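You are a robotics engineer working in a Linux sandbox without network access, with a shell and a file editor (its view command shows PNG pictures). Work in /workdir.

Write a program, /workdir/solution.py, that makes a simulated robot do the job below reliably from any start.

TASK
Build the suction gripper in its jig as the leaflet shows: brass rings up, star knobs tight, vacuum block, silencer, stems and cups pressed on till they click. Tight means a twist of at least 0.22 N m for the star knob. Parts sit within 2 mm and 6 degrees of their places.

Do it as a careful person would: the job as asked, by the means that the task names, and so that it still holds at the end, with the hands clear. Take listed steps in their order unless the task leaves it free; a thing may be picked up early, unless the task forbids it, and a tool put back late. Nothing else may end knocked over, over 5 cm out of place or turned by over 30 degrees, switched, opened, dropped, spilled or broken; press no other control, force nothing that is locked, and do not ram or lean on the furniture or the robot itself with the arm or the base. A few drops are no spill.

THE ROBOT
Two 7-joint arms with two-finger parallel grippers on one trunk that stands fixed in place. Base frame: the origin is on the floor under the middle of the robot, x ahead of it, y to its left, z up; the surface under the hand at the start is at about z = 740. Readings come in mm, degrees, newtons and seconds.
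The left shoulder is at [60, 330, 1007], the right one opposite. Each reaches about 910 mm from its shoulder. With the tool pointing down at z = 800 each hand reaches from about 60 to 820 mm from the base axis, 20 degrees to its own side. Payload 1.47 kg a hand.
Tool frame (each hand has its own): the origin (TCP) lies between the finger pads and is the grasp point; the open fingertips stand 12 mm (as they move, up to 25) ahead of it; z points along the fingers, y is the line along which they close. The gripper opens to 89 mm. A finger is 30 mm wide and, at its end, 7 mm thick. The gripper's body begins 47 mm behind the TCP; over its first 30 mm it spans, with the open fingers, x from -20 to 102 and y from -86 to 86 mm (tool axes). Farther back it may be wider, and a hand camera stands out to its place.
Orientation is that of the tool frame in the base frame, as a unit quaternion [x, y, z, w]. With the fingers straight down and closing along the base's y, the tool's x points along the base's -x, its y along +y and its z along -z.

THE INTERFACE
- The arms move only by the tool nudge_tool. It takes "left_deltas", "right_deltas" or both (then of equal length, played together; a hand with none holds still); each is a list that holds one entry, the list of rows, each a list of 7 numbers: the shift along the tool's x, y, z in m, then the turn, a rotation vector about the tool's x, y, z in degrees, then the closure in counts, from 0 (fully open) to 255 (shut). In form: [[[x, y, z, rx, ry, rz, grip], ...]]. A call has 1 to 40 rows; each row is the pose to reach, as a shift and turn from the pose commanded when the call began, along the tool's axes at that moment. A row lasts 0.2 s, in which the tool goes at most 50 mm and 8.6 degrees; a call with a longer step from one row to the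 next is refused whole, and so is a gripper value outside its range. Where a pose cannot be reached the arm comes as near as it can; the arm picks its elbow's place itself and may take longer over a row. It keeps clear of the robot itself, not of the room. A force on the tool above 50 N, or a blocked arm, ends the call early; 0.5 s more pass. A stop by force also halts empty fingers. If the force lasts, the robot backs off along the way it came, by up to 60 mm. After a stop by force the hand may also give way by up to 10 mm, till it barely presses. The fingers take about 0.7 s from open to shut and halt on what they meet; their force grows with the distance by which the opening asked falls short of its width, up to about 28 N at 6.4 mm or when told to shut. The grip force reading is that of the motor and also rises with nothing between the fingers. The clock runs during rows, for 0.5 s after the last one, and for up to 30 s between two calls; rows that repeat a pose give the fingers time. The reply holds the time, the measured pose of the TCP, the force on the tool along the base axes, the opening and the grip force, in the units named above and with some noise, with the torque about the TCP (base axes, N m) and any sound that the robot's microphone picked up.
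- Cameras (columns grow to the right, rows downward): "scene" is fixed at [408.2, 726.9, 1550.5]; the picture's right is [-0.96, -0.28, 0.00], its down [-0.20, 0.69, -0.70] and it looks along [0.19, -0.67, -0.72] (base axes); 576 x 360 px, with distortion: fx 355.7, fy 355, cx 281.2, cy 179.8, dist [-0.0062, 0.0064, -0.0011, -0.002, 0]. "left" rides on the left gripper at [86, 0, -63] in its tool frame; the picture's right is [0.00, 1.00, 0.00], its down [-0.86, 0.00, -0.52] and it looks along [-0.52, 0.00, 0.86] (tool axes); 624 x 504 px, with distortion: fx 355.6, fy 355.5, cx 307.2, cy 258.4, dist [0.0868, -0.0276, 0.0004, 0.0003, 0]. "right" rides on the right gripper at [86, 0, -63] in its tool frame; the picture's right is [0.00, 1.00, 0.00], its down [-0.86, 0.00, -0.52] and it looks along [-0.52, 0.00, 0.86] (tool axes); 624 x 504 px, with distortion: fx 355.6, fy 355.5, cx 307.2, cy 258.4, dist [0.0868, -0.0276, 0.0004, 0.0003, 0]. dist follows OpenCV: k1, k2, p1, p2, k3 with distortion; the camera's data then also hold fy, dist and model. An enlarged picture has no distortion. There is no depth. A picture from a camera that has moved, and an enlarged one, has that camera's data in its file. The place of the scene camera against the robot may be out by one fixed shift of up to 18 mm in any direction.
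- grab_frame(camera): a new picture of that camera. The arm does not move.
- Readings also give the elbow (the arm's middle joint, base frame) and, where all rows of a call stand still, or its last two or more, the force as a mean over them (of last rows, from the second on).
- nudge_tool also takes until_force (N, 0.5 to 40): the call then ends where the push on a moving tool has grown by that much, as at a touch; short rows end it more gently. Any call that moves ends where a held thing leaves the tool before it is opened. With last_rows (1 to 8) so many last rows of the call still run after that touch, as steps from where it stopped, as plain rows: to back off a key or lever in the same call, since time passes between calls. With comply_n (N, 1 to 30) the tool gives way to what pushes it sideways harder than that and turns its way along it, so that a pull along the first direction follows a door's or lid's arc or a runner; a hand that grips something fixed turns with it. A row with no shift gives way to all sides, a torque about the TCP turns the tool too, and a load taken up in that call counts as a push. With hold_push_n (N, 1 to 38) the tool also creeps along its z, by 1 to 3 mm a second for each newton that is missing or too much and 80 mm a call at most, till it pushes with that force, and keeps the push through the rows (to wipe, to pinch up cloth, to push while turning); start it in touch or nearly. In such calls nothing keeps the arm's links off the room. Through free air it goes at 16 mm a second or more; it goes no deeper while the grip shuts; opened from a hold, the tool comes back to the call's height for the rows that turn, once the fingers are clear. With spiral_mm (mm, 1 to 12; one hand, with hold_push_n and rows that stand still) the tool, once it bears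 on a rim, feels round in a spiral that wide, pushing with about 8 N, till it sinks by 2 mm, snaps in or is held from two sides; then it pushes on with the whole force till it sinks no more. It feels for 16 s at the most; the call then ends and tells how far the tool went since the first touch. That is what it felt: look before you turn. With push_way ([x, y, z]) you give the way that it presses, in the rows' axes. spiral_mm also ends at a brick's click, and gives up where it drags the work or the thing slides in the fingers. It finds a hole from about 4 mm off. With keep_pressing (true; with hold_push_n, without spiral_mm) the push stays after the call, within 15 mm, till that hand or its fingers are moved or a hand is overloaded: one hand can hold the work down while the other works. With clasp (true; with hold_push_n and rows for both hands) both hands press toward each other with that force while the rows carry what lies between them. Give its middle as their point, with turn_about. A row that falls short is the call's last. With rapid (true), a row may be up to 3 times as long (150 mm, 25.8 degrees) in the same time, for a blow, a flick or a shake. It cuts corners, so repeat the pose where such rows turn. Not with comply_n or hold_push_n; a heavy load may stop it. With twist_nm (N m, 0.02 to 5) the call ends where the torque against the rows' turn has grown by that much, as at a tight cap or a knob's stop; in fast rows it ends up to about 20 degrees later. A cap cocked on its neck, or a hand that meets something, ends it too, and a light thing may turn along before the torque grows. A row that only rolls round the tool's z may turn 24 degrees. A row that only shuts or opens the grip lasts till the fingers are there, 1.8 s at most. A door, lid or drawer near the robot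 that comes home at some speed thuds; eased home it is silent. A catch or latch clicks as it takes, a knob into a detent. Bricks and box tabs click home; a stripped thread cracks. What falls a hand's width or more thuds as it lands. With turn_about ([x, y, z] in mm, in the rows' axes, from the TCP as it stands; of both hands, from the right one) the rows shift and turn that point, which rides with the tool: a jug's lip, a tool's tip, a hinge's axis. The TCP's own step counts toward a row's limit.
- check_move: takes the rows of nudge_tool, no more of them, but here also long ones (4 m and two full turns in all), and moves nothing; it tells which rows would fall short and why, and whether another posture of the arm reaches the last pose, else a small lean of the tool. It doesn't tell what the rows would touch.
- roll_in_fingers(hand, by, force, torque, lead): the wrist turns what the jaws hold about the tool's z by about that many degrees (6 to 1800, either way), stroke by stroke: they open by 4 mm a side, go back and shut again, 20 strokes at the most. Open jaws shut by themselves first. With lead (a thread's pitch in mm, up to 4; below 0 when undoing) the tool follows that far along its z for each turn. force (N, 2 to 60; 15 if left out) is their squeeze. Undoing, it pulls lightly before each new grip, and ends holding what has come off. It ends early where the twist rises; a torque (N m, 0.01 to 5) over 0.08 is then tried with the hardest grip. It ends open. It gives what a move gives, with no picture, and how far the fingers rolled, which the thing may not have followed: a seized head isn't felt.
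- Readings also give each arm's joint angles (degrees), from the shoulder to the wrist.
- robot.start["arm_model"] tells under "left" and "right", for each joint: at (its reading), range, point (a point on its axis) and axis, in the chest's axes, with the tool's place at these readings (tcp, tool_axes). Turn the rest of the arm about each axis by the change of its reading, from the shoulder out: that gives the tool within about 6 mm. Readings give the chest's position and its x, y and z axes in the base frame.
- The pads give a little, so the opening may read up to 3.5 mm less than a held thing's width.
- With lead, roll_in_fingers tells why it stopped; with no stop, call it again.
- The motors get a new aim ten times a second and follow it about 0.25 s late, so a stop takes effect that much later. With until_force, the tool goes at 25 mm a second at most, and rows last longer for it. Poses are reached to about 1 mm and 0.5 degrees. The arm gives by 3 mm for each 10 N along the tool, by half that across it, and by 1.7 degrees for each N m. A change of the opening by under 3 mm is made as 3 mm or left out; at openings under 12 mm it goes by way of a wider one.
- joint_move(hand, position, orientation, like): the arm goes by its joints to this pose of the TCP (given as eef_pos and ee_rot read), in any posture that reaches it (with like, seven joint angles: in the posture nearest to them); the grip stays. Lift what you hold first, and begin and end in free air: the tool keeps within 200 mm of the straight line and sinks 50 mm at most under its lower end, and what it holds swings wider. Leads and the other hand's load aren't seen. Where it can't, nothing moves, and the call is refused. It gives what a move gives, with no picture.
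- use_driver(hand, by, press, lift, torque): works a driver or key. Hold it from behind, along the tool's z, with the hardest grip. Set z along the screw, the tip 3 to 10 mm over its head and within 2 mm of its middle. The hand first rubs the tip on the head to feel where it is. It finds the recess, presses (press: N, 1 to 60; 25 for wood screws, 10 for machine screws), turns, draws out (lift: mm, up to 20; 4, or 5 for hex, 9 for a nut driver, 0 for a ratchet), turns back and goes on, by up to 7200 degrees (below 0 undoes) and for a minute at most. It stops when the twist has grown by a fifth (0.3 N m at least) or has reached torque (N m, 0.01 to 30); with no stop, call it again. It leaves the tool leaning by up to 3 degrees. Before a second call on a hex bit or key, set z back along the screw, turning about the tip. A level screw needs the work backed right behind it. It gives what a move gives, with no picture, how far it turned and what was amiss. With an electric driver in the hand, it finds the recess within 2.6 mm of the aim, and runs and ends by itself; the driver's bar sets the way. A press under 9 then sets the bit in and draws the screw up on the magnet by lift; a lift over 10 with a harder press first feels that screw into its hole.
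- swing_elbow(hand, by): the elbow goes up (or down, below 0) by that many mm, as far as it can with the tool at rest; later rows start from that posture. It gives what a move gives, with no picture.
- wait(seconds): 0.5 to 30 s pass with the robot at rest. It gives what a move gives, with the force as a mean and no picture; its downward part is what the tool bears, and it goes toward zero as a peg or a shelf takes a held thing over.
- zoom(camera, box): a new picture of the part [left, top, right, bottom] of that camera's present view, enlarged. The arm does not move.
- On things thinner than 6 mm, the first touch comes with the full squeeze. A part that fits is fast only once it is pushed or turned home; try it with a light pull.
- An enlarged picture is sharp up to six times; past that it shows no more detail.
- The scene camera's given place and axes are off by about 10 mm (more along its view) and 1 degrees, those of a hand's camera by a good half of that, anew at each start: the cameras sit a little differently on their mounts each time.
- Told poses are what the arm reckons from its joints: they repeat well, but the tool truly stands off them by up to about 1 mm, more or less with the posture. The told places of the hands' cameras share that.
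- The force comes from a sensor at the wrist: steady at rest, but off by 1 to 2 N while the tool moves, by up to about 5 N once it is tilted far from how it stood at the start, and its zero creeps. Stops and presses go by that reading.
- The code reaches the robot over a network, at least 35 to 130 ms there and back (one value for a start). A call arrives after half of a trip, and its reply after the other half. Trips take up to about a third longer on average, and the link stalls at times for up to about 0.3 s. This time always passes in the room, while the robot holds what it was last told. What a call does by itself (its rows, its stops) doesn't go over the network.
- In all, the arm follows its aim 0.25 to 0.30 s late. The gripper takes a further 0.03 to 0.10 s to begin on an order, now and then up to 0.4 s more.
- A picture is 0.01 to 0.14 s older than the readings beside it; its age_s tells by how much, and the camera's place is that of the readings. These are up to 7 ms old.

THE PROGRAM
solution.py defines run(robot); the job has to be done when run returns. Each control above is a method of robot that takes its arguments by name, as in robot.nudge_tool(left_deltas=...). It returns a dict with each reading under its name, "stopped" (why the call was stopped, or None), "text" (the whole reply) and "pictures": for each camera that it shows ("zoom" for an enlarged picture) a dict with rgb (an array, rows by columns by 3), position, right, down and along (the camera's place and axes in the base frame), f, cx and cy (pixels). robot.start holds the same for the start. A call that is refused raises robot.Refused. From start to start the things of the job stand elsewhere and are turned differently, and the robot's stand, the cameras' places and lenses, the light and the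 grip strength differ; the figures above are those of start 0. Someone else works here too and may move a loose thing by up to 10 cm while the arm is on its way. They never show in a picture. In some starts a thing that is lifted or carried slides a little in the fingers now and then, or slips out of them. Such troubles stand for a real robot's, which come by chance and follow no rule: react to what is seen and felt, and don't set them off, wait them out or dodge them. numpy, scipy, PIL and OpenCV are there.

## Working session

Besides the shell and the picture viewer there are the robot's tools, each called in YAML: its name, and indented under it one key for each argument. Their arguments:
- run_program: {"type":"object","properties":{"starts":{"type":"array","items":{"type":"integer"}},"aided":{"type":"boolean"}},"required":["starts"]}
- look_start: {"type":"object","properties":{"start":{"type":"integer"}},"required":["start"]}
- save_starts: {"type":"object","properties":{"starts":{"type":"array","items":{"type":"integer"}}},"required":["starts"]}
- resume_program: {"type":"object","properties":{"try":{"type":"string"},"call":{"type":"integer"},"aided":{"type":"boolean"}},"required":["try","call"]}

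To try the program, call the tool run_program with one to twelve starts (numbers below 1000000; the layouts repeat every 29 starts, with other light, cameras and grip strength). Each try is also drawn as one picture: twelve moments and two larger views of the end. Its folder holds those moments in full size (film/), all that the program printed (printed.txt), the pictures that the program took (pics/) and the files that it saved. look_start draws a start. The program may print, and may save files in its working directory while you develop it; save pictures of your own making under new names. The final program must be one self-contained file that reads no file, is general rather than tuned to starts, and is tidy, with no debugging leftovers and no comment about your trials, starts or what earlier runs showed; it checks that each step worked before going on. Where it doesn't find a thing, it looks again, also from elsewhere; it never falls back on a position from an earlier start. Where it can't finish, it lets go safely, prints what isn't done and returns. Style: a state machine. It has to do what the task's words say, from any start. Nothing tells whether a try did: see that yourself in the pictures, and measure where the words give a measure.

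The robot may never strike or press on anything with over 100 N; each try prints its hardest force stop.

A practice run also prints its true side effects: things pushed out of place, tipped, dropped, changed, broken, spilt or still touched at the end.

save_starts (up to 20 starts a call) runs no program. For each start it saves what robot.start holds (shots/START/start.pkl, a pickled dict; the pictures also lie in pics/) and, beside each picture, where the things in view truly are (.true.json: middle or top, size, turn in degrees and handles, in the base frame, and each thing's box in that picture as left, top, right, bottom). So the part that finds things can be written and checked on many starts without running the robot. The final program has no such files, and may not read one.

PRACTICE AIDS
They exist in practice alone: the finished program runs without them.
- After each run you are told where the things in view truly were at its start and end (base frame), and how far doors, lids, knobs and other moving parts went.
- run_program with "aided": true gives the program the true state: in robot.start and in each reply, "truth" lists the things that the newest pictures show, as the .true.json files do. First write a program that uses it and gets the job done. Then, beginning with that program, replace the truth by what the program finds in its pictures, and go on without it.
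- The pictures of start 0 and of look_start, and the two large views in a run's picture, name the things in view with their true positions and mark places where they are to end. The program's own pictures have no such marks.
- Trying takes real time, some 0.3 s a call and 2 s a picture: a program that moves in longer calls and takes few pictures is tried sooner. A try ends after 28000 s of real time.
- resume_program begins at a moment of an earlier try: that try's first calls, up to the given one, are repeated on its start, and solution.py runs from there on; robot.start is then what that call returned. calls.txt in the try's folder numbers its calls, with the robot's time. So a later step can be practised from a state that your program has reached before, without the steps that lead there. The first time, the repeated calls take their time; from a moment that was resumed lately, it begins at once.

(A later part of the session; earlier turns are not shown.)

run_program:
  starts: [78,79,80,81,82,83,84]

```text
start 78: the program ran to its end; ended at 1240 s after 679 calls; force stops 0; side effects: none; picture: runs/058_start78/film.png
truly, at the start (base frame, mm): main beam middle [332.0, 183.0, 769.0], turned -94.0 degrees; cross arm middle [530.0, 169.0, 746.0], turned 105.0 degrees; cross arm middle [600.0, 353.0, 746.0], turned -25.0 degrees; cup stem middle [550.0, 34.0, 749.0], turned -77.0 degrees; suction cup middle [273.0, -180.0, 751.0], turned -1.0 degrees; cup stem middle [481.0, -395.0, 749.0], turned -117.0 degrees; suction cup middle [617.0, -333.0, 751.0], turned 121.0 degrees; star knob middle [323.0, 379.0, 751.0], turned 149.0 degrees; cup stem middle [601.0, -192.0, 749.0], turned 30.0 degrees; suction cup middle [307.0, -100.0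, 751.0], turned -76.0 degrees; cup stem middle [553.0, -34.0, 749.0], turned 177.0 degrees; suction cup middle [476.0, -514.0, 751.0], turned 109.0 degrees; star knob middle [417.0, 304.0, 751.0], turned 5.0 degrees; vacuum block middle [405.0, -334.0, 752.0], turned -137.0 degrees; silencer middle [470.0, -343.0, 748.0], turned 115.0 degrees; gripper leaflet middle [787.0, -95.0, 873.0], turned -80.0 degrees
truly, at the end (base frame, mm): main beam middle [470.0, -50.0, 783.0], turned -91.0 degrees; cross arm middle [469.0, -135.0, 796.0], turned -90.0 degrees; cross arm middle [471.0, 35.0, 796.0], turned 90.0 degrees; cup stem middle [541.0, 35.0, 815.0], turned 25.0 degrees; suction cup middle [399.0, -134.0, 842.0], turned -3.0 degrees; cup stem middle [539.0, -135.0, 815.0], turned -90.0 degrees; suction cup middle [539.0, -135.0, 842.0], turned 124.0 degrees; star knob middle [471.0, 35.0, 813.0], turned 135.0 degrees; cup stem middle [399.0, -134.0, 815.0], turned 131.0 degrees; suction cup middle [541.0, 35.0, 842.0], turned -75.0 degrees; cup stem middle [401.0, 36.0, 815.0], turned 146.0 degrees; suction cup middle [401.0, 36.0, 842.0], turned 109.0 degrees; star knob middle [469.0, -135.0, 813.0], turned -44.0 degrees; vacuum block middle [470.0, -50.0, 802.0], turned 90.0 degrees; silencer middle [470.0, -50.0, 823.0], turned 180.0 degrees
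The suction gripper is built.

start 79: the program ran to its end; ended at 1357 s after 717 calls; force stops 0; side effects: none; picture: runs/058_start79/film.png
truly, at the start (base frame, mm): main beam middle [444.0, 159.0, 769.0], turned 84.0 degrees; cross arm middle [412.0, 325.0, 746.0], turned 87.0 degrees; cross arm middle [688.0, 219.0, 746.0], turned -138.0 degrees; cup stem middle [713.0, -21.0, 749.0], turned 51.0 degrees; suction cup middle [379.0, 15.0, 751.0], turned -164.0 degrees; cup stem middle [381.0, -214.0, 749.0], turned -144.0 degrees; suction cup middle [527.0, -362.0, 751.0], turned -143.0 degrees; star knob middle [560.0, 336.0, 751.0], turned 112.0 degrees; cup stem middle [724.0, -129.0, 749.0], turned -109.0 degrees; suction cup middle [373.0, -95.0, 751.0], turned 85.0 degrees; cup stem middle [684.0, -236.0, 749.0], turned -51.0 degrees; suction cup middle [449.0, -445.0, 751.0], turned -135.0 degrees; star knob middle [525.0, 122.0, 751.0], turned 38.0 degrees; vacuum block middle [472.0, -198.0, 752.0], turned -80.0 degrees; silencer middle [375.0, -285.0, 748.0], turned -6.0 degrees
truly, at the end (base frame, mm): main beam middle [570.0, -50.0, 783.0], turned 90.0 degrees; cross arm middle [570.0, 35.0, 796.0], turned -90.0 degrees; cross arm middle [569.0, -135.0, 796.0], turned -90.0 degrees; cup stem middle [500.0, 35.0, 815.0], turned -87.0 degrees; suction cup middle [640.0, 35.0, 842.0], turned -164.0 degrees; cup stem middle [639.0, -135.0, 815.0], turned 59.0 degrees; suction cup middle [639.0, -135.0, 842.0], turned -144.0 degrees; star knob middle [570.0, 35.0, 813.0], turned 76.0 degrees; cup stem middle [499.0, -134.0, 815.0], turned 111.0 degrees; suction cup middle [499.0, -134.0, 842.0], turned 93.0 degrees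; cup stem middle [640.0, 35.0, 815.0], turned -87.0 degrees; suction cup middle [500.0, 35.0, 842.0], turned -134.0 degrees; star knob middle [570.0, -135.0, 813.0], turned 18.0 degrees; vacuum block middle [570.0, -50.0, 802.0], turned 89.0 degrees; silencer middle [570.0, -50.0, 823.0], turned -177.0 degrees
The suction gripper is built.

start 80: the program ran to its end; ended at 1244 s after 666 calls; force stops 0; side effects: none; picture: runs/058_start80/film.png
truly, at the start (base frame, mm): main beam middle [343.0, 380.0, 769.0], turned -100.0 degrees; cross arm middle [560.0, 470.0, 746.0], turned -88.0 degrees; cross arm middle [486.0, 339.0, 746.0], turned -84.0 degrees; cup stem middle [362.0, -57.0, 749.0], turned 6.0 degrees; suction cup middle [359.0, 99.0, 751.0], turned -59.0 degrees; cup stem middle [635.0, -57.0, 749.0], turned 128.0 degrees; suction cup middle [763.0, -188.0, 751.0], turned 34.0 degrees; star knob middle [599.0, 235.0, 751.0], turned -13.0 degrees; cup stem middle [447.0, -270.0, 749.0], turned -140.0 degrees; suction cup middle [381.0, -142.0, 751.0], turned -166.0 degrees; cup stem middle [482.0, -402.0, 749.0], turned -88.0 degrees; suction cup middle [513.0, -190.0, 751.0], turned -70.0 degrees; star knob middle [610.0, 402.0, 751.0], turned 113.0 degrees; vacuum block middle [687.0, -156.0, 752.0], turned -170.0 degrees; silencer middle [324.0, 6.0, 748.0], turned -131.0 degrees
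truly, at the end (base frame, mm): main beam middle [520.0, 50.0, 783.0], turned -91.0 degrees; cross arm middle [521.0, 135.0, 796.0], turned -90.0 degrees; cross arm middle [519.0, -35.0, 796.0], turned 90.0 degrees; cup stem middle [589.0, -35.0, 815.0], turned -90.0 degrees; suction cup middle [591.0, 135.0, 842.0], turned -59.0 degrees; cup stem middle [591.0, 135.0, 815.0], turned -48.0 degrees; suction cup middle [451.0, 135.0, 842.0], turned 38.0 degrees; star knob middle [519.0, -35.0, 813.0], turned -45.0 degrees; cup stem middle [449.0, -35.0, 815.0], turned 146.0 degrees; suction cup middle [449.0, -35.0, 842.0], turned -166.0 degrees; cup stem middle [451.0, 135.0, 815.0], turned 164.0 degrees; suction cup middle [589.0, -35.0, 842.0], turned -71.0 degrees; star knob middle [521.0, 135.0, 813.0], turned 77.0 degrees; vacuum block middle [520.0, 50.0, 802.0], turned -90.0 degrees; silencer middle [520.0, 50.0, 823.0], turned 165.0 degrees
The suction gripper is built.

start 81: the program ran to its end; ended at 1782 s after 957 calls; force stops 0; side effects: tg bin was pushed out of place; picture: runs/058_start81/film.png
truly, at the start (base frame, mm): main beam middle [640.0, 344.0, 769.0], turned 87.0 degrees; cross arm middle [580.0, 41.0, 746.0], turned 10.0 degrees; cross arm middle [329.0, 124.0, 746.0], turned -153.0 degrees; cup stem middle [263.0, -84.0, 749.0], turned -169.0 degrees; suction cup middle [359.0, -35.0, 751.0], turned -71.0 degrees; cup stem middle [642.0, -331.0, 749.0], turned -23.0 degrees; suction cup middle [618.0, -128.0, 751.0], turned -61.0 degrees; star knob middle [492.0, 236.0, 751.0], turned 72.0 degrees; cup stem middle [307.0, -313.0, 749.0], turned -125.0 degrees; suction cup middle [369.0, -343.0, 751.0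], turned 13.0 degrees; cup stem middle [299.0, -171.0, 749.0], turned -132.0 degrees; suction cup middle [550.0, -101.0, 751.0], turned -82.0 degrees; star knob middle [513.0, 177.0, 751.0], turned 87.0 degrees; vacuum block middle [385.0, -247.0, 752.0], turned 104.0 degrees; silencer middle [529.0, -149.0, 748.0], turned -125.0 degrees
truly, at the end (base frame, mm): main beam middle [470.0, 0.0, 783.0], turned 90.0 degrees; cross arm middle [470.0, -85.0, 796.0], turned 90.0 degrees; cross arm middle [470.0, 85.0, 796.0], turned -90.0 degrees; cup stem middle [540.0, -85.0, 815.0], turned 71.0 degrees; suction cup middle [540.0, 85.0, 842.0], turned -72.0 degrees; cup stem middle [400.0, 85.0, 815.0], turned -146.0 degrees; suction cup middle [400.0, 85.0, 842.0], turned -18.0 degrees; star knob middle [471.0, 85.0, 813.0], turned 14.0 degrees; cup stem middle [400.0, -84.0, 815.0], turned 131.0 degrees; suction cup middle [400.0, -84.0, 842.0], turned 12.0 degrees; cup stem middle [540.0, 85.0, 815.0], turned 49.0 degrees; suction cup middle [540.0, -85.0, 842.0], turned -85.0 degrees; star knob middle [469.0, -85.0, 813.0], turned 74.0 degrees; vacuum block middle [470.0, 0.0, 802.0], turned -90.0 degrees; silencer middle [470.0, 0.0, 823.0], turned 147.0 degrees
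The suction gripper is built.

start 82: the program ran to its end; ended at 1450 s after 783 calls; force stops 0; side effects: none; picture: runs/058_start82/film.png
truly, at the start (base frame, mm): main beam middle [419.0, 104.0, 769.0], turned -86.0 degrees; cross arm middle [727.0, 6.0, 746.0], turned -1.0 degrees; cross arm middle [522.0, 216.0, 746.0], turned -171.0 degrees; cup stem middle [603.0, -242.0, 749.0], turned 127.0 degrees; suction cup middle [735.0, -121.0, 751.0], turned -160.0 degrees; cup stem middle [543.0, -380.0, 749.0], turned -122.0 degrees; suction cup middle [630.0, -446.0, 751.0], turned -36.0 degrees; star knob middle [662.0, 180.0, 751.0], turned -180.0 degrees; cup stem middle [452.0, -295.0, 749.0], turned -160.0 degrees; suction cup middle [721.0, -448.0, 751.0], turned 145.0 degrees; cup stem middle [410.0, -163.0, 749.0], turned -173.0 degrees; suction cup middle [548.0, -536.0, 751.0], turned -53.0 degrees; star knob middle [562.0, 389.0, 751.0], turned 47.0 degrees; vacuum block middle [740.0, -264.0, 752.0], turned 107.0 degrees; silencer middle [724.0, -212.0, 748.0], turned 178.0 degrees
truly, at the end (base frame, mm): main beam middle [620.0, -50.0, 783.0], turned -90.0 degrees; cross arm middle [620.0, 35.0, 796.0], turned -90.0 degrees; cross arm middle [620.0, -135.0, 796.0], turned 90.0 degrees; cup stem middle [690.0, 35.0, 815.0], turned 90.0 degrees; suction cup middle [550.0, -134.0, 842.0], turned -167.0 degrees; cup stem middle [550.0, 36.0, 815.0], turned 147.0 degrees; suction cup middle [550.0, 36.0, 842.0], turned 147.0 degrees; star knob middle [620.0, -135.0, 813.0], turned 91.0 degrees; cup stem middle [550.0, -134.0, 815.0], turned 131.0 degrees; suction cup middle [690.0, -135.0, 842.0], turned 175.0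 degrees; cup stem middle [690.0, -135.0, 815.0], turned -116.0 degrees; suction cup middle [690.0, 35.0, 842.0], turned 95.0 degrees; star knob middle [620.0, 35.0, 813.0], turned 19.0 degrees; vacuum block middle [620.0, -50.0, 802.0], turned 90.0 degrees; silencer middle [620.0, -50.0, 823.0], turned 128.0 degrees
The suction gripper is built.

start 83: the program ran to its end; ended at 1278 s after 687 calls; force stops 0; side effects: none; picture: runs/058_start83/film.png
truly, at the start (base frame, mm): main beam middle [439.0, 259.0, 769.0], turned 86.0 degrees; cross arm middle [423.0, 39.0, 746.0], turned 178.0 degrees; cross arm middle [681.0, -62.0, 746.0], turned -176.0 degrees; cup stem middle [599.0, 100.0, 749.0], turned 95.0 degrees; suction cup middle [753.0, -342.0, 751.0], turned -51.0 degrees; cup stem middle [485.0, -113.0, 749.0], turned -138.0 degrees; suction cup middle [387.0, -269.0, 751.0], turned 51.0 degrees; star knob middle [366.0, 247.0, 751.0], turned -160.0 degrees; cup stem middle [515.0, -247.0, 749.0], turned 61.0 degrees; suction cup middle [490.0, -365.0, 751.0], turned -83.0 degrees; cup stem middle [408.0, -128.0, 749.0], turned 162.0 degrees; suction cup middle [390.0, -439.0, 751.0], turned 33.0 degrees; star knob middle [565.0, 242.0, 751.0], turned 132.0 degrees; vacuum block middle [485.0, -508.0, 752.0], turned 67.0 degrees; silencer middle [587.0, -375.0, 748.0], turned 47.0 degrees
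truly, at the end (base frame, mm): main beam middle [570.0, -50.0, 783.0], turned -90.0 degrees; cross arm middle [569.0, -135.0, 796.0], turned 90.0 degrees; cross arm middle [570.0, 35.0, 796.0], turned -90.0 degrees; cup stem middle [500.0, 35.0, 815.0], turned 146.0 degrees; suction cup middle [639.0, -135.0, 842.0], turned -52.0 degrees; cup stem middle [639.0, -135.0, 815.0], turned -94.0 degrees; suction cup middle [640.0, 35.0, 842.0], turned 50.0 degrees; star knob middle [569.0, -135.0, 813.0], turned -163.0 degrees; cup stem middle [499.0, -134.0, 815.0], turned 119.0 degrees; suction cup middle [499.0, -134.0, 842.0], turned -83.0 degrees; cup stem middle [640.0, 35.0, 815.0], turned 102.0 degrees; suction cup middle [500.0, 35.0, 842.0], turned 33.0 degrees; star knob middle [571.0, 35.0, 813.0], turned 76.0 degrees; vacuum block middle [570.0, -50.0, 802.0], turned -90.0 degrees; silencer middle [570.0, -50.0, 823.0], turned 165.0 degrees
The suction gripper is built.

start 84: the program ran to its end; ended at 1194 s after 666 calls; force stops 0; side effects: none; picture: runs/058_start84/film.png
truly, at the start (base frame, mm): main beam middle [438.0, 126.0, 769.0], turned -121.0 degrees; cross arm middle [669.0, 117.0, 746.0], turned -139.0 degrees; cross arm middle [693.0, 279.0, 746.0], turned -136.0 degrees; cup stem middle [708.0, -35.0, 749.0], turned -51.0 degrees; suction cup middle [371.0, -295.0, 751.0], turned -144.0 degrees; cup stem middle [703.0, -213.0, 749.0], turned 177.0 degrees; suction cup middle [426.0, -364.0, 751.0], turned 158.0 degrees; star knob middle [566.0, 181.0, 751.0], turned -10.0 degrees; cup stem middle [589.0, -282.0, 749.0], turned -28.0 degrees; suction cup middle [529.0, -330.0, 751.0], turned 22.0 degrees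; cup stem middle [571.0, -396.0, 749.0], turned -63.0 degrees; suction cup middle [396.0, -73.0, 751.0], turned 33.0 degrees; star knob middle [511.0, 282.0, 751.0], turned 170.0 degrees; vacuum block middle [734.0, -301.0, 752.0], turned -120.0 degrees; silencer middle [715.0, -481.0, 748.0], turned 8.0 degrees
truly, at the end (base frame, mm): main beam middle [570.0, -50.0, 783.0], turned -90.0 degrees; cross arm middle [569.0, -135.0, 796.0], turned -90.0 degrees; cross arm middle [570.0, 35.0, 796.0], turned 90.0 degrees; cup stem middle [499.0, -135.0, 815.0], turned 121.0 degrees; suction cup middle [499.0, -135.0, 842.0], turned -143.0 degrees; cup stem middle [639.0, -135.0, 815.0], turned -90.0 degrees; suction cup middle [500.0, 35.0, 842.0], turned 159.0 degrees; star knob middle [569.0, -135.0, 813.0], turned -43.0 degrees; cup stem middle [500.0, 35.0, 815.0], turned 123.0 degrees; suction cup middle [639.0, -135.0, 842.0], turned 24.0 degrees; cup stem middle [640.0, 35.0, 815.0], turned -75.0 degrees; suction cup middle [640.0, 35.0, 842.0], turned 32.0 degrees; star knob middle [571.0, 35.0, 813.0], turned 122.0 degrees; vacuum block middle [570.0, -50.0, 802.0], turned -90.0 degrees; silencer middle [570.0, -50.0, 823.0], turned 164.0 degrees
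The suction gripper is built.
```

```bash
cd /workdir; cat dg.sh; ./dg.sh 058 2>&1 | cut -c1-200 | head -70
```

```text
#!/bin/bash
# dg.sh runprefix : one-screen digest of each start
for d in /workdir/runs/$1*; do python3 - $d <<'P'
import sys,re
L=open(sys.argv[1]+'/log.txt').read().split('\n'); ev=[]; sink=[]; bear=[]; last=''; k=''; n=0
for l in L:
    if l.startswith('STATE'): last=l; c=re.search(r'call (\d+)',l).group(1)
    if l.startswith('STATE pick'):
        k=re.search(r'(\w+) [lr] at',l).group(1)
        if 'SPOT' in l: ev.append(f'T:{k}@{c}')
        if 'least -1.5' in l: ev.append(f'tight:{k}@{c}')
    if l.startswith('SETBACK'): ev.append(f'[{k}@{c} {l[8:].split(chr(39))[1][:40] if chr(39) in l else l[:60]}]'.replace('a part slipped out of the fingers','DROP').replace('the fingers did not close on the part as','EMPTY'))
    if l.startswith(('CRASH','CAPPED')): ev.append(l[:200])
    if 'GONE' in l: ev.append(f'gone@{c}')
    if l.startswith('STATE search'):
        n+=1
        if n>1: ev.append(f'S@{c}')
    if l.startswith('  FOUND {') and not l.startswith('  FOUND {}'): ev.append(re.search(r'\{.*\}',l).group(0).replace("'",''))
    if l.startswith('  SINK'): sink.append(re.search(r'h (\S+)',l).group(1)+' ' if 'True' in l else 'X')
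    if l.startswith('  BEAR'): bear.append(('s' if 'limit 8' in l else '')+l.split()[4]+('' if 'True' in l else '!'))
    if 'thud' in l or 'crack' in l: ev.append('heard:'+('thud' if 'thud' in l else 'crack'))
    if 'force on the tool' in l and '50' in l.split('force on the tool')[1][:30]: ev.append(f'FORCE@{c}')
print(sys.argv[1].split('/')[-1],last[6:64]); print('   ev',' '.join(ev)[:900]); print('   h',''.join(sink),'| N',' '.join(bear))
P
done
058_start78 finish t=1236.7 call 678 real=1903 cpu=142 rss=370 
   ev T:stem@64 [arm@78 the fingers met something on their way t] S@86 T:stem@460
   h 0.1 -0.4 -0.1 -0.1 0.4 -0.1 XXXX1.0 -1.0 -0.7 -1.3 -1.2 0.2 0.0 -0.4 -0.3  | N 20 17 11 22 13 19 16 20 29 24
058_start79 finish t=1353.5 call 716 real=2106 cpu=178 rss=391 
   ev [stem@301 EMPTY] S@311 [stem@321 DROP] S@331 T:stem@472
   h 0.2 -1.3 -0.5 0.4 -0.0 0.2 -0.3 -0.3 -1.1 -1.0 -1.2 -0.7 -0.5 XX0.6 -0.3  | N 24 28 21 21 21 24 28 28 25 20
058_start80 finish t=1240.7 call 665 real=1981 cpu=139 rss=384 
   ev [stem@346 DROP] S@358
   h 2.3 -0.9 -0.8 0.3 0.0 0.4 -0.7 -0.9 0.1 -0.8 -1.0 -0.0 0.5 -0.6 -0.1  | N s8! 24 14 25 14 23 24 s2! 22 26 25 32
058_start81 finish t=1778.3 call 956 real=2603 cpu=405 rss=391 
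   ev T:cup@62 [cup@62 EMPTY] S@72 T:silencer@76 [cup@581 the fingers met something on their way t] S@589 [cup@593 the fingers met something on their way t] S@601 gone@605 S@609 gone@613 S@617 {suctio
   h 0.1 -0.8 -1.6 -0.0 -0.5 -0.0 XX0.6 -1.4 -0.8 -0.6 -1.3 -0.6 -0.0 -1.2 -0.0  | N 17 18 23 21 14 14 22 14 28 21
058_start82 finish t=1445.9 call 782 real=2175 cpu=175 rss=385 
   ev T:cup@62 S@599 [cup@654 the fingers met something on their way t] S@663 T:cup@711 tight:cup@711
   h -0.3 0.4 0.6 -0.1 -0.9 0.7 XXX1.2 -0.6 -0.6 -1.8 -0.4 -0.1 XXXXXXXXXX0.9 XX1.5 -1.2 X-0.4  | N 24 13 21 14 15 21 28 19 s2! 20 25
058_start83 finish t=1274.9 call 686 real=1941 cpu=168 rss=382 
   ev T:stem@65 [arm@88 DROP] S@91 T:arm@118 T:stem@459
   h 0.2 0.3 -0.6 0.3 0.2 -0.1 -0.9 -0.7 -0.3 -0.8 -0.3 -1.3 0.2 -0.0 0.5  | N 17 15 12 16 14 14 30 22 s2! 32 16
058_start84 finish t=1191.3 call 665 real=1862 cpu=119 rss=384 
   ev T:stem@422
   h -0.3 -1.4 0.2 0.1 0.4 -0.0 -0.4 -0.9 -0.9 -0.8 -1.1 0.7 0.6 X-0.1 -0.1  | N s3! 28 15 12 22 12 26 29 29 24 32
```

View /workdir/runs/058_start81/film.png

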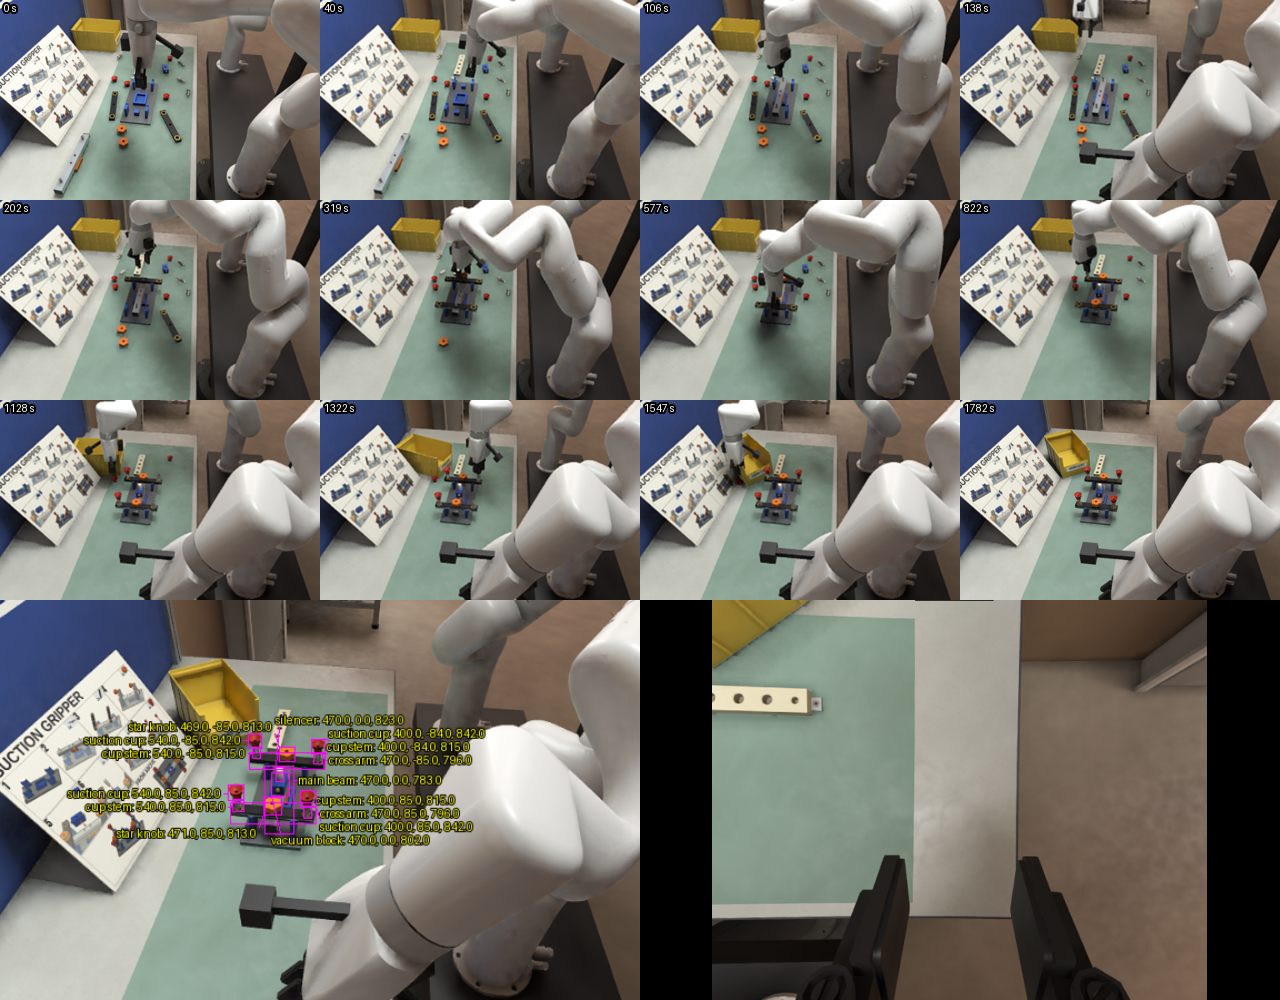

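```bash
cd /workdir; n=$(grep -n 'STATE pick.*call 58[01]' runs/058_start81/log.txt | head -1 | cut -d: -f1); sed -n "$((n-12)),$((n+50))p" runs/058_start81/log.txt | cut -c1-215; grep -n 'STATE pick' runs/058_start81/log.txt | cut -c1-200 | sed -n '1,4p;14,40p'
```

```text
  BEAR limit 42.0 peak 14 calls 9 clicked True
    1117.1 #576 r press [538.4  84.7 883.7] err [-0.9 -0.5 -1.3] F [-0.1  0.1 -0.6] T 0.0 op 10.4 J [40 36  1 80 -1 63  1] 
    1118.2 #577 r fasten [538.1  85.2 903.7] err [-0.7  0.2 -0.4] F [-0.2  0.2 -0.2] T 0.01 op 10.4 J [40 35  1 78 -1 67  1] 
    1119.2 #578 r fasten [539.4  84.7 921.2] err [ 0.1 -0.1 -0.1] F [-0.3 -0.1  0. ] T 0.0 op 10.4 J [40 35  2 76 -1 69  1] 
STATE inspect t=1119.2 call 578 real=1713 cpu=131 rss=391 
    1120.3 #579 r move_fingers [539.3  84.7 921. ] err [ 0.  -0.1 -0.3] F [-0.2 -0.1  0. ] T 0.0 op 10.4 J [40 35  2 76 -1 69  1] 
      view 133 right 
      view 134 right zoom
  DRIFT [-0.14, -0.05, 0.08, -0.16, 0.02, 0.24] q 0.79 beam [-0.1  0.1  0.  -0.  -0.  -0.4]
  SEATED q 0.88 
  MISFIT suction cup [0.4 0.  0.  0. ]
STATE choose t=1120.3 call 581 real=1715 cpu=132 rss=391 
STATE pick t=1120.3 call 581 real=1716 cpu=132 rss=391 suction cup r at [ 617. -129.  751.] q 0.98 tilt 0 w 30/42 sw 0 cost 0.0 least 1.0 -> seat [398. -85. 832.] tilt 0 op 42 sw 0 cost 0.0
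    1122.9 #582 r drive [ 616.5 -129.9  844.6] err [-0.3 -0.8 -0.3] F [ 0.   0.5 -0.4] T 0.0 op 10.4 J [19 30  0 96  0 54  4] 
    1124.5 #583 r move_fingers [ 616.6 -129.   845.1] err [-0.1  0.3  0.3] F [-0.9  1.1  1.2] T 0.0 op 42.0 J [20 31  0 96  0 54  5] 
      view 135 right 
      view 136 right zoom
  CONFIRM suction cup  q 0.89 moved 1.0 
    1125.8 #586 r grasp [ 617.9 -124.4  838.6] err [1.8 4.2 8.6] F [-1.3  4.  11.4] T -0.06 op 42.0 J [20 31  0 96 -1 53  6] 
    1126.9 #587 r grasp [ 618.3 -124.1  837.7] err [ 2.3  4.5 62.7] F [-0.5  0.5 -0.1] T 0.0 op 42.3 J [21 31  0 96 -1 52  7] stopped in row 3 (right hand): TOUCH
SETBACK Setback('the fingers met something on their way to the part')
STATE recover t=1126.9 call 587 real=1723 cpu=133 rss=391 Setback('the fingers met something on their way to the part')
    1128.1 #588 r move_fingers [ 618.1 -124.1  838.8] err [-0.2  0.   1.1] F [-1.   1.4  1.6] T -0.01 op 54.1 J [21 31  0 96 -2 52  7] 
    1129.7 #589 r recover [ 618.4 -124.5  878.6] err [ 0.1 -0.4  0.6] F [-0.6  0.  -0.5] T 0.01 op 54.4 J [21 28  0 94 -1 57  6] 
STATE search t=1129.7 call 589 real=1725 cpu=133 rss=391 
    1132.7 #590 r drive [ 616.8 -169.8 1001.9] err [-0.1  0.3  0.4] F [-0.4  0.8  0.1] T -0.03 op 54.4 J [  3  17   3  95  32  69 -97] 
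      view 137 right 
      view 138 right zoom
  CONFIRM 
      view 139 right zoom
  FOUND {}  cup:0.88  cup:0.82 stem:0.92 stem:0.91 stem:0.91 stem:0.92 ncer:0.84 lock:0.96 knob:0.98 knob:1.00  arm:0.95  arm:0.85 beam:0.91 jig:0.75  cup:0.84  cup:1.00 rack:1.80 bin:1.35 flet:2.38
STATE choose t=1132.7 call 593 real=1740 cpu=141 rss=391 
STATE pick t=1132.7 call 593 real=1741 cpu=141 rss=391 suction cup r at [ 617. -129.  751.] q 1.00 tilt 0 w 30/42 sw 0 cost 0.0 least 1.0 -> seat [398. -85. 832.] tilt 0 op 42 sw 0 cost 0.0
    1142.9 #594 r drive [ 616.8 -128.5  844.7] err [ 0.3  0.3 -0.1] F [-0.4 -0.1 -0.3] T 0.0 op 54.4 J [  21   31   -1   95    1   54 -100] 
    1144.1 #595 r move_fingers [ 616.8 -128.6  844.9] err [0.2 0.1 0.1] F [-0.5  0.   0. ] T 0.01 op 42.3 J [  21   31   -1   96    1   54 -100] 
      view 140 right 
      view 141 right zoom
  CONFIRM suction cup  q 0.83 moved 0.9 
    1145.4 #598 r grasp [ 616.8 -129.5  829.8] err [-0.4 -0.2 -0.2] F [-0.2  0.2 -0.3] T 0.0 op 42.3 J [  20   32   -1   96    1   52 -101] 
    1148.4 #599 r grasp [ 618.7 -129.3  782.2] err [1.5 0.  7.2] F [-0.4  0.1  0.9] T -0.01 op 42.3 J [  20   36   -1   98    0   45 -100] stopped in row 12 (right hand): TOUCH
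SETBACK Setback('the fingers met something on their way to the part')
STATE recover t=1148.4 call 599 real=1749 cpu=141 rss=391 Setback('the fingers met something on their way to the part')
    1149.6 #600 r move_fingers [ 618.7 -129.2  782.4] err [0.  0.1 0.2] F [-0.3  0.2  0. ] T -0.01 op 54.4 J [  20   36   -1   98    0   45 -100] 
    1151.2 #601 r recover [ 618.4 -128.9  822.2] err [-0.3  0.4 -0.1] F [-0.5  0.3 -0.4] T 0.0 op 54.4 J [  20   32    0   97    0   50 -100] 
STATE search t=1151.2 call 601 real=1752 cpu=141 rss=391 
    1152.8 #602 r drive [ 616.3 -169.6 1001.8] err [-0.2  0.3  0.2] F [-0.7  0.8  0.1] T -0.05 op 54.4 J [  5  17   0  94  34  69 -98] 
      view 142 right 
      view 143 right zoom
  CONFIRM 
      view 144 right zoom
  FOUND {}  cup:0.88  cup:0.82 stem:0.92 stem:0.91 stem:0.91 stem:0.92 ncer:0.84 lock:0.96 knob:0.98 knob:1.00  arm:0.95  arm:0.85 beam:0.91 jig:0.75  cup:0.84  cup:1.00 rack:1.80 bin:1.35 flet:2.38
STATE choose t=1152.8 call 605 real=1765 cpu=149 rss=391 
STATE pick t=1152.8 call 605 real=1765 cpu=149 rss=391 suction cup r at [ 617. -129.  751.] q 1.00 tilt 0 w 30/42 sw 0 cost 0.0 least 1.0 -> seat [398. -85. 832.] tilt 0 op 42 sw 0 cost 0.0
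    1165.2 #606 r drive [ 618.4 -129.2  848.2] err [ 1.8 -0.2  3.4] F [1.4 0.  4.5] T 0.01 op 58.0 J [21 31 -2 95  1 54 79] 
    1167.4 #607 r move_fingers [ 618.4 -127.1  850.5] err [0.  2.1 2.3] F [-1.3  0.3  4.1] T -0.03 op 42.0 J [22 30 -2 96  1 54 80] stopped in row 2 (right hand): the held thing left the tool; the commanded pose is 
      view 145 right 
      view 146 right zoom
  CONFIRM suction cup GONE q 1.00 moved 0.0 
STATE search t=1167.4 call 609 real=1775 cpu=150 rss=391 
    1172.4 #610 r drive [ 616.1 -170.1 1001.3] err [-0.5 -0.  -0.3] F [-0.4 -0.1  0.1] T -0.04 op 41.7 J [  2  17   3  95  32  69 -97] 
      view 147 right 
      view 148 right zoom
  CONFIRM 
52:STATE pick t=49.0 call 42 real=199 cpu=53 rss=391 main beam l at [638. 344. 768.] q 0.72 tilt 0 w 25/37 sw 0 cost 0.0 least 1.0 -> seat [469.   1. 754.] tilt 0 op 37 sw 0 cost 0.1
83:STATE pick t=106.2 call 62 real=247 cpu=59 rss=391 suction cup r at [ 549. -101.  751.] q 0.82 tilt 0 w 30/42 sw 0 cost 0.4 least 1.0 -> SPOT [ 592. -198.  740.] tilt 0 op 42 sw 0 cost 1.5
105:STATE pick t=131.0 call 76 real=288 cpu=73 rss=391 silencer r at [ 527. -150.  748.] q 0.70 tilt 10 w 16/22 sw 0 cost 4.7 least 1.0 -> SPOT [ 582. -214.  748.] tilt 10 op 28 sw 0 cost 1.5
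122:STATE pick t=163.1 call 89 real=318 cpu=78 rss=391 cross arm l at [579.  40. 746.] q 0.98 tilt 0 w 25/37 sw 0 cost 0.0 least 1.0 -> seat [469. -84. 790.] tilt 0 op 37 sw 0 cost 1.0
697:STATE pick t=1023.3 call 504 real=1569 cpu=124 rss=391 suction cup r at [599. -69. 751.] q 0.65 tilt 0 w 30/42 sw 0 cost 0.0 least 1.0 -> seat [538. -85. 832.] tilt 0 op 42 sw 0 cost 0.0
753:STATE pick t=1072.5 call 543 real=1647 cpu=129 rss=391 suction cup r at [359. -32. 751.] q 0.74 tilt 0 w 30/42 sw 0 cost 0.0 least 1.0 -> seat [539.  85. 832.] tilt 0 op 42 sw 0 cost 0.0
808:STATE pick t=1120.3 call 581 real=1716 cpu=132 rss=391 suction cup r at [ 617. -129.  751.] q 0.98 tilt 0 w 30/42 sw 0 cost 0.0 least 1.0 -> seat [398. -85. 832.] tilt 0 op 42 sw 0 cost 0.0
828:STATE pick t=1132.7 call 593 real=1741 cpu=141 rss=391 suction cup r at [ 617. -129.  751.] q 1.00 tilt 0 w 30/42 sw 0 cost 0.0 least 1.0 -> seat [398. -85. 832.] tilt 0 op 42 sw 0 cost 0.0
848:STATE pick t=1152.8 call 605 real=1765 cpu=149 rss=391 suction cup r at [ 617. -129.  751.] q 1.00 tilt 0 w 30/42 sw 0 cost 0.0 least 1.0 -> seat [398. -85. 832.] tilt 0 op 42 sw 0 cost 0.0
862:STATE pick t=1172.4 call 613 real=1792 cpu=158 rss=391 suction cup r at [ 619. -130.  753.] q 0.80 tilt 1 w 30/42 sw 0 cost 0.0 least 1.0 -> seat [398. -85. 832.] tilt 17 op 42 sw 0 cost 0.0
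947:STATE pick t=1300.8 call 676 real=1958 cpu=221 rss=391 suction cup r at [ 368. -343.  751.] q 0.77 tilt 0 w 30/42 sw 20 cost 0.2 least 1.0 -> seat [398. -85. 832.] tilt 0 op 42 sw 0 cost 0.0
1012:STATE pick t=1357.1 call 720 real=2048 cpu=231 rss=391 suction cup r at [ 616. -129.  751.] q 0.83 tilt 0 w 30/42 sw 0 cost 0.0 least 1.0 -> seat [399.  85. 832.] tilt 0 op 42 sw 0 cost 0.0
1032:STATE pick t=1378.7 call 732 real=2075 cpu=241 rss=391 suction cup r at [ 617. -129.  751.] q 1.00 tilt 0 w 30/42 sw 0 cost 0.0 least 1.0 -> seat [399.  85. 832.] tilt 0 op 42 sw 0 cost 0.0
1046:STATE pick t=1399.2 call 740 real=2100 cpu=250 rss=391 suction cup r at [ 615. -127.  753.] q 0.78 tilt 3 w 30/42 sw 0 cost 0.0 least 1.0 -> seat [399.  85. 832.] tilt 16 op 42 sw 0 cost 0.0
1060:STATE pick t=1419.1 call 748 real=2124 cpu=259 rss=391 suction cup r at [ 619. -130.  753.] q 0.77 tilt 13 w 30/42 sw 0 cost 0.2 least 1.0 -> seat [399.  85. 832.] tilt 11 op 42 sw 0 cost 0.0
1085:STATE pick t=1467.0 call 765 real=2183 cpu=285 rss=391 suction cup r at [ 616. -123.  754.] q 0.68 tilt 20 w 30/42 sw 0 cost 1.0 least 1.0 -> seat [399.  85. 832.] tilt 20 op 42 sw 0 cost 0.0
1100:STATE pick t=1482.6 call 774 real=2222 cpu=299 rss=391 suction cup r at [ 619. -128.  753.] q 0.75 tilt 4 w 30/42 sw 20 cost 0.2 least 1.0 -> seat [399.  85. 832.] tilt 16 op 42 sw 0 cost 0.0
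1114:STATE pick t=1502.1 call 782 real=2246 cpu=309 rss=391 suction cup r at [ 615. -128.  754.] q 0.71 tilt 9 w 30/42 sw 0 cost 0.0 least 1.0 -> seat [399.  85. 832.] tilt 16 op 42 sw 0 cost 0.0
1121:STATE pick t=1515.8 call 786 real=2254 cpu=311 rss=391 suction cup r at [ 617. -128.  751.] q 0.89 tilt 0 w 30/42 sw 0 cost 0.0 least 1.0 -> seat [399.  85. 832.] tilt 0 op 42 sw 0 cost 0.0
1135:STATE pick t=1522.0 call 794 real=2275 cpu=320 rss=391 suction cup r at [ 670. -110.  752.] q 0.97 tilt 0 w 30/42 sw 40 cost 3.8 least 1.0 -> seat [399.  85. 832.] tilt 75 op 42 sw 0 cost 0.8
1149:STATE pick t=1537.4 call 802 real=2297 cpu=328 rss=391 suction cup r at [683. -97. 752.] q 0.84 tilt 0 w 30/42 sw 0 cost 3.3 least 1.0 -> seat [399.  85. 832.] tilt 75 op 42 sw 0 cost 0.8
1249:STATE pick t=1658.8 call 874 real=2458 cpu=383 rss=391 suction cup l at [679. -89. 756.] q 0.86 tilt 20 w 30/42 sw 0 cost 3.3 least 1.0 -> seat [399.  85. 832.] tilt 92 op 42 sw -15 cost 0.5
1269:STATE pick t=1680.9 call 886 real=2482 cpu=389 rss=391 suction cup l at [681. -91. 752.] q 0.93 tilt 20 w 30/42 sw 0 cost 7.2 least 1.0 -> seat [399.  85. 832.] tilt 95 op 42 sw 0 cost 0.4
1289:STATE pick t=1698.0 call 898 real=2502 cpu=395 rss=391 suction cup l at [681. -91. 752.] q 0.92 tilt 20 w 30/42 sw 0 cost 9.2 least 1.0 -> seat [399.  85. 832.] tilt 95 op 42 sw 0 cost 0.4
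1309:STATE pick t=1715.3 call 910 real=2523 cpu=401 rss=391 suction cup l at [681. -91. 752.] q 0.93 tilt 20 w 30/42 sw 0 cost 11.2 least 1.0 -> seat [399.  85. 832.] tilt 95 op 42 sw 0 cost 0.4
```

```bash
cd /workdir; sed -n 28,62p src/b_models.py; cat tmp/dev.py
```

```text
            for k in SIDES:
                boxes.append((x0, x1, y + 13.3 * k, y + 18.8 * k, 49.8, 56, BLUE))
                lines += [((x0, y + k * side, z), (x1, y + k * side, z)) for side, z in ((18.8, 56), (13.3, 49.8))]
    return Shape(boxes, lines=lines, step=3.0)


def rack_shape():
    boxes = [(-16.5, 16.5, -88, 88, 0, 14, CREAM), (-9, 9, -103, 103, 0, 3, 0)]
    rings = [(0, y, 14, 6.5) for y in (-36, 0, 36, 72)] + [(0, -68, 14, 5)]
    lines = rectangle(-16.5, 16.5, -88, 88, 14) + rectangle(-9, 9, -103, 103, 3)
    return Shape(boxes, lines=lines, rings=rings, step=3.0)


def bin_shape():
    boxes = [(-115, 117, -72, 72, 0, 30, YELLOW), (-120, 117, -75, 75, 30, 82, YELLOW),
             (-50, 117, -75, 75, 82, 125, YELLOW)]
    lines = [((-114, -70, 0), (-114, 70, 0)), ((-120, -61, 80), (-120, 61, 80))]
    for s in SIDES:
        boxes.append((-120, -50, 58 * s, 75 * s, 82, 125, YELLOW))
        lines += [((-114, 70 * s, 0), (-118, 75 * s, 125)), ((-118, 75 * s, 125), (-60, 75 * s, 125))]
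    return Shape(boxes, lines=lines, step=5.0, grain=10.0, see_through=True)


def leaflet_shape():
    """The leaflet on its stand; the origin is the middle of its lower edge."""
    def face(y, s):
        return 0.5 * s, y, 0.866 * s

    heights = (0, 6, 14, 24, 40, 60, 85, 115, 150, 190, 230, 265)
    boxes = [(0.577 * z0 - 1, 193, -211, 211, z0, z1, 0) for z0, z1 in zip(heights, heights[1:])]
    lines = [(face(y, 3), face(y, 188)) for y in (-210, -201, 0, 201, 210)]
    lines += [(face(y, 99), face(y, 188)) for y in (-100, 100)]
    lines += [(face(-201, s), face(201, s)) for s in (2, 11, 98, 187)]
    return Shape(boxes, lines=lines, step=8.0, grain=12.0, see_through=True)

import sys,glob,pickle,json,time,os
from PIL import Image
for _f in sorted(glob.glob('/workdir/src/[a-z]_*.py')):
    exec(compile(open(_f).read(),_f,'exec'))
np.set_printoptions(suppress=True,precision=2,linewidth=200)
def loadview(f,cams):
    r=pickle.load(open(f,'rb')); p=list(r['pictures'].values())[0]
    r.setdefault('side','right'); v=View(p,cams[r['side']],r['tool'][2]); v.r=r; v.name=os.path.basename(f)[:-4]; v.side=r['side']
    if 'dist' in p: v.camera.learn_colour(v.rgb)
    return v
def startviews(s,cams):
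    d=pickle.load(open(f'/workdir/shots/{s}/start.pkl','rb')); out=[]
    for c in ('left','right'):
        v=View(d['pictures'][c],cams[c],d[c+'_opening']); v.camera.learn_colour(v.rgb); v.side=c; v.name='start'+c; out.append(v)
    return out
def draw(v,things,sc=1,im=None):
    im=cv2.resize(v.rgb if im is None else im,None,fx=sc,fy=sc,interpolation=cv2.INTER_LINEAR)
    for t in things:
        P,Tn,_=visible_edges(v,t,[o for o in things if o is not t])
        if len(P)<3: continue
        M=inv(v.pose)@t.pose
        tol=max(1.0, 0.5*v.focal[0]/np.linalg.norm(apply(M,t.shape.centre)))
        _,_,off,w=match_edges(v,M,P,Tn,tol)
        for (a,b),o,k in zip((v.pixels(apply(M,P))+.5)*sc-.5,off,w):
            im[int(round(b)),int(round(a))]=(0,255,0) if abs(o)<tol and k>0 else (255,0,255)
    return im
PAL={MAT:(0,110,0),DARK:(40,40,90),GREY:(170,170,170),CREAM:(255,255,180),YELLOW:(255,255,0),ORANGE:(255,130,0),RED:(255,0,0),BLUE:(0,80,255)}
def classes(v,dist=400):
    L=v.level(dist,1.2); im=np.zeros((*L.colours.shape,3),np.uint8)
    for b,c in PAL.items(): im[(L.colours&b)>0]=c
    im[~L.valid]=(90,0,90); return im
def save(ims,cols,f='/workdir/tmp/m.png',sc=1):
    H=max(i.shape[0] for i in ims);W=max(i.shape[1] for i in ims)
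    o=np.zeros((H*((len(ims)+cols-1)//cols),W*cols,3),np.uint8)
    for k,i in enumerate(ims): o[k//cols*H:k//cols*H+i.shape[0],k%cols*W:k%cols*W+i.shape[1]]=i
    if sc!=1: o=cv2.resize(o,None,fx=sc,fy=sc,interpolation=cv2.INTER_AREA)
    Image.fromarray(o).save(f)
def truth(s):
    T={}
    for c in ('scene','left','right'):
        for t in json.load(open(f'/workdir/shots/{s}/pics/000_{c}.true.json'))['things']: T[(t['name'],tuple(t['centre']))]=t
    return list(T.values())
def loadv(f,cams):
    r=pickle.load(open(f,'rb')); p=dict(r['pic']); p['rgb']=cv2.imdecode(r['enc'],1)
    v=View(p,cams[r['side']],r['opening']); v.r=r; v.name=os.path.basename(f)[:-4]; v.side=r['side']
    if 'dist' in p: v.camera.learn_colour(v.rgb)
    return v
def loadrun(d,idx=None):
    cams={'left':Camera(),'right':Camera()}
    fs=sorted(glob.glob(d+'/v*.pkl'))
    if idx is not None: fs=[fs[i] for i in idx]
    return cams,[loadv(f,cams) for f in fs]
def survey(s):
    cams,V=loadrun(f'/workdir/runs/015_start{s}')
    c=pickle.load(open(f'/workdir/tmp/cal{s}.pkl','rb'))
    for k in c: cams[k].correction=c[k][0]
    return cams,V,Thing(JIG,c['right'][1])
def survey2(s,run='016'):
    cams,V=loadrun(f'/workdir/runs/{run}_start{s}',range(28)); f=f'/workdir/tmp/cal{run}_{s}.pkl'
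    if not os.path.exists(f):
        anyw=lambda P:(P[:,0]>200)&(P[:,0]<1000)&(abs(P[:,1])<700)
        jig=max((t for v in V[:2] for t in search(JIG,UPRIGHT,[v],[],anyw,tries=2)),key=lambda t:t.quality); out={}
        for side,vs in (('right',V[2:7]),('left',V[15:20])):
            j=calibrate(cams[side],vs,jig); out[side]=(cams[side].correction,j.pose)
        pickle.dump(out,open(f,'wb'))
    c=pickle.load(open(f,'rb'))
    for k in c: cams[k].correction=c[k][0]
    return cams,V,Thing(JIG,c['right'][1])
KINDS={k.name:k for k in (JIG,RACK,BIN,LEAFLET,*PARTS)}
def lv(run,i):
    "one saved view with its camera state"
    f=f'/workdir/runs/{run}/v{i:03d}.pkl'; r=pickle.load(open(f,'rb')); c=Camera(); c.correction=r['corr']; c.mat=r['mat']
    p=dict(r['pic']); p['rgb']=cv2.imdecode(r['enc'],1); v=View(p,c,r['opening']); v.r=r; v.side=r['side']; v.name=f'{run}/{i}'
    return v
def benchof(d):
    B=Bench(); B.mat=d['mat']
    for n,p,q in d['things']:
        t=Thing(KINDS[n],p.copy(),q)
        if t.kind is JIG: B.jig=t
        elif t.kind in PARTS: B.loose.append(t)
        else: B.fixtures.append(t)
    for s,(p,f,dn) in zip(B.seats,d['seats']):
        s.part=None if p is None else Thing(s.kind,p.copy()); s.fastened,s.done=f,dn
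    return B
def heldof(v):
    h=v.r['held']
    return [] if not h else [Thing(KINDS[h[0]],v.tool@h[1])]
def crop(v,things,target,size,out=620,dots=True):
    "magnified crop round a point, with the things' edges"
    c=v.pixels(apply(inv(v.pose),target)); d=np.linalg.norm(v.eye-target); h=size/2*v.focal[0]/d; sc=out/(2*h)
    M=np.array([[sc,0,out/2-sc*c[0]],[0,sc,out/2-sc*c[1]]])
    im=cv2.warpAffine(v.rgb,M,(out,out),flags=cv2.INTER_CUBIC); im=(255*(im/255.)**0.7).astype(np.uint8)
    for t in things if dots else []:
        P,Tn,_=visible_edges(v,t,[o for o in things if o is not t])
        for a,b in v.pixels(apply(inv(v.pose)@t.pose,P))@M[:,:2].T+M[:,2]:
            cv2.circle(im,(int(round(a)),int(round(b))),1,(0,255,0),-1)
    return im
```

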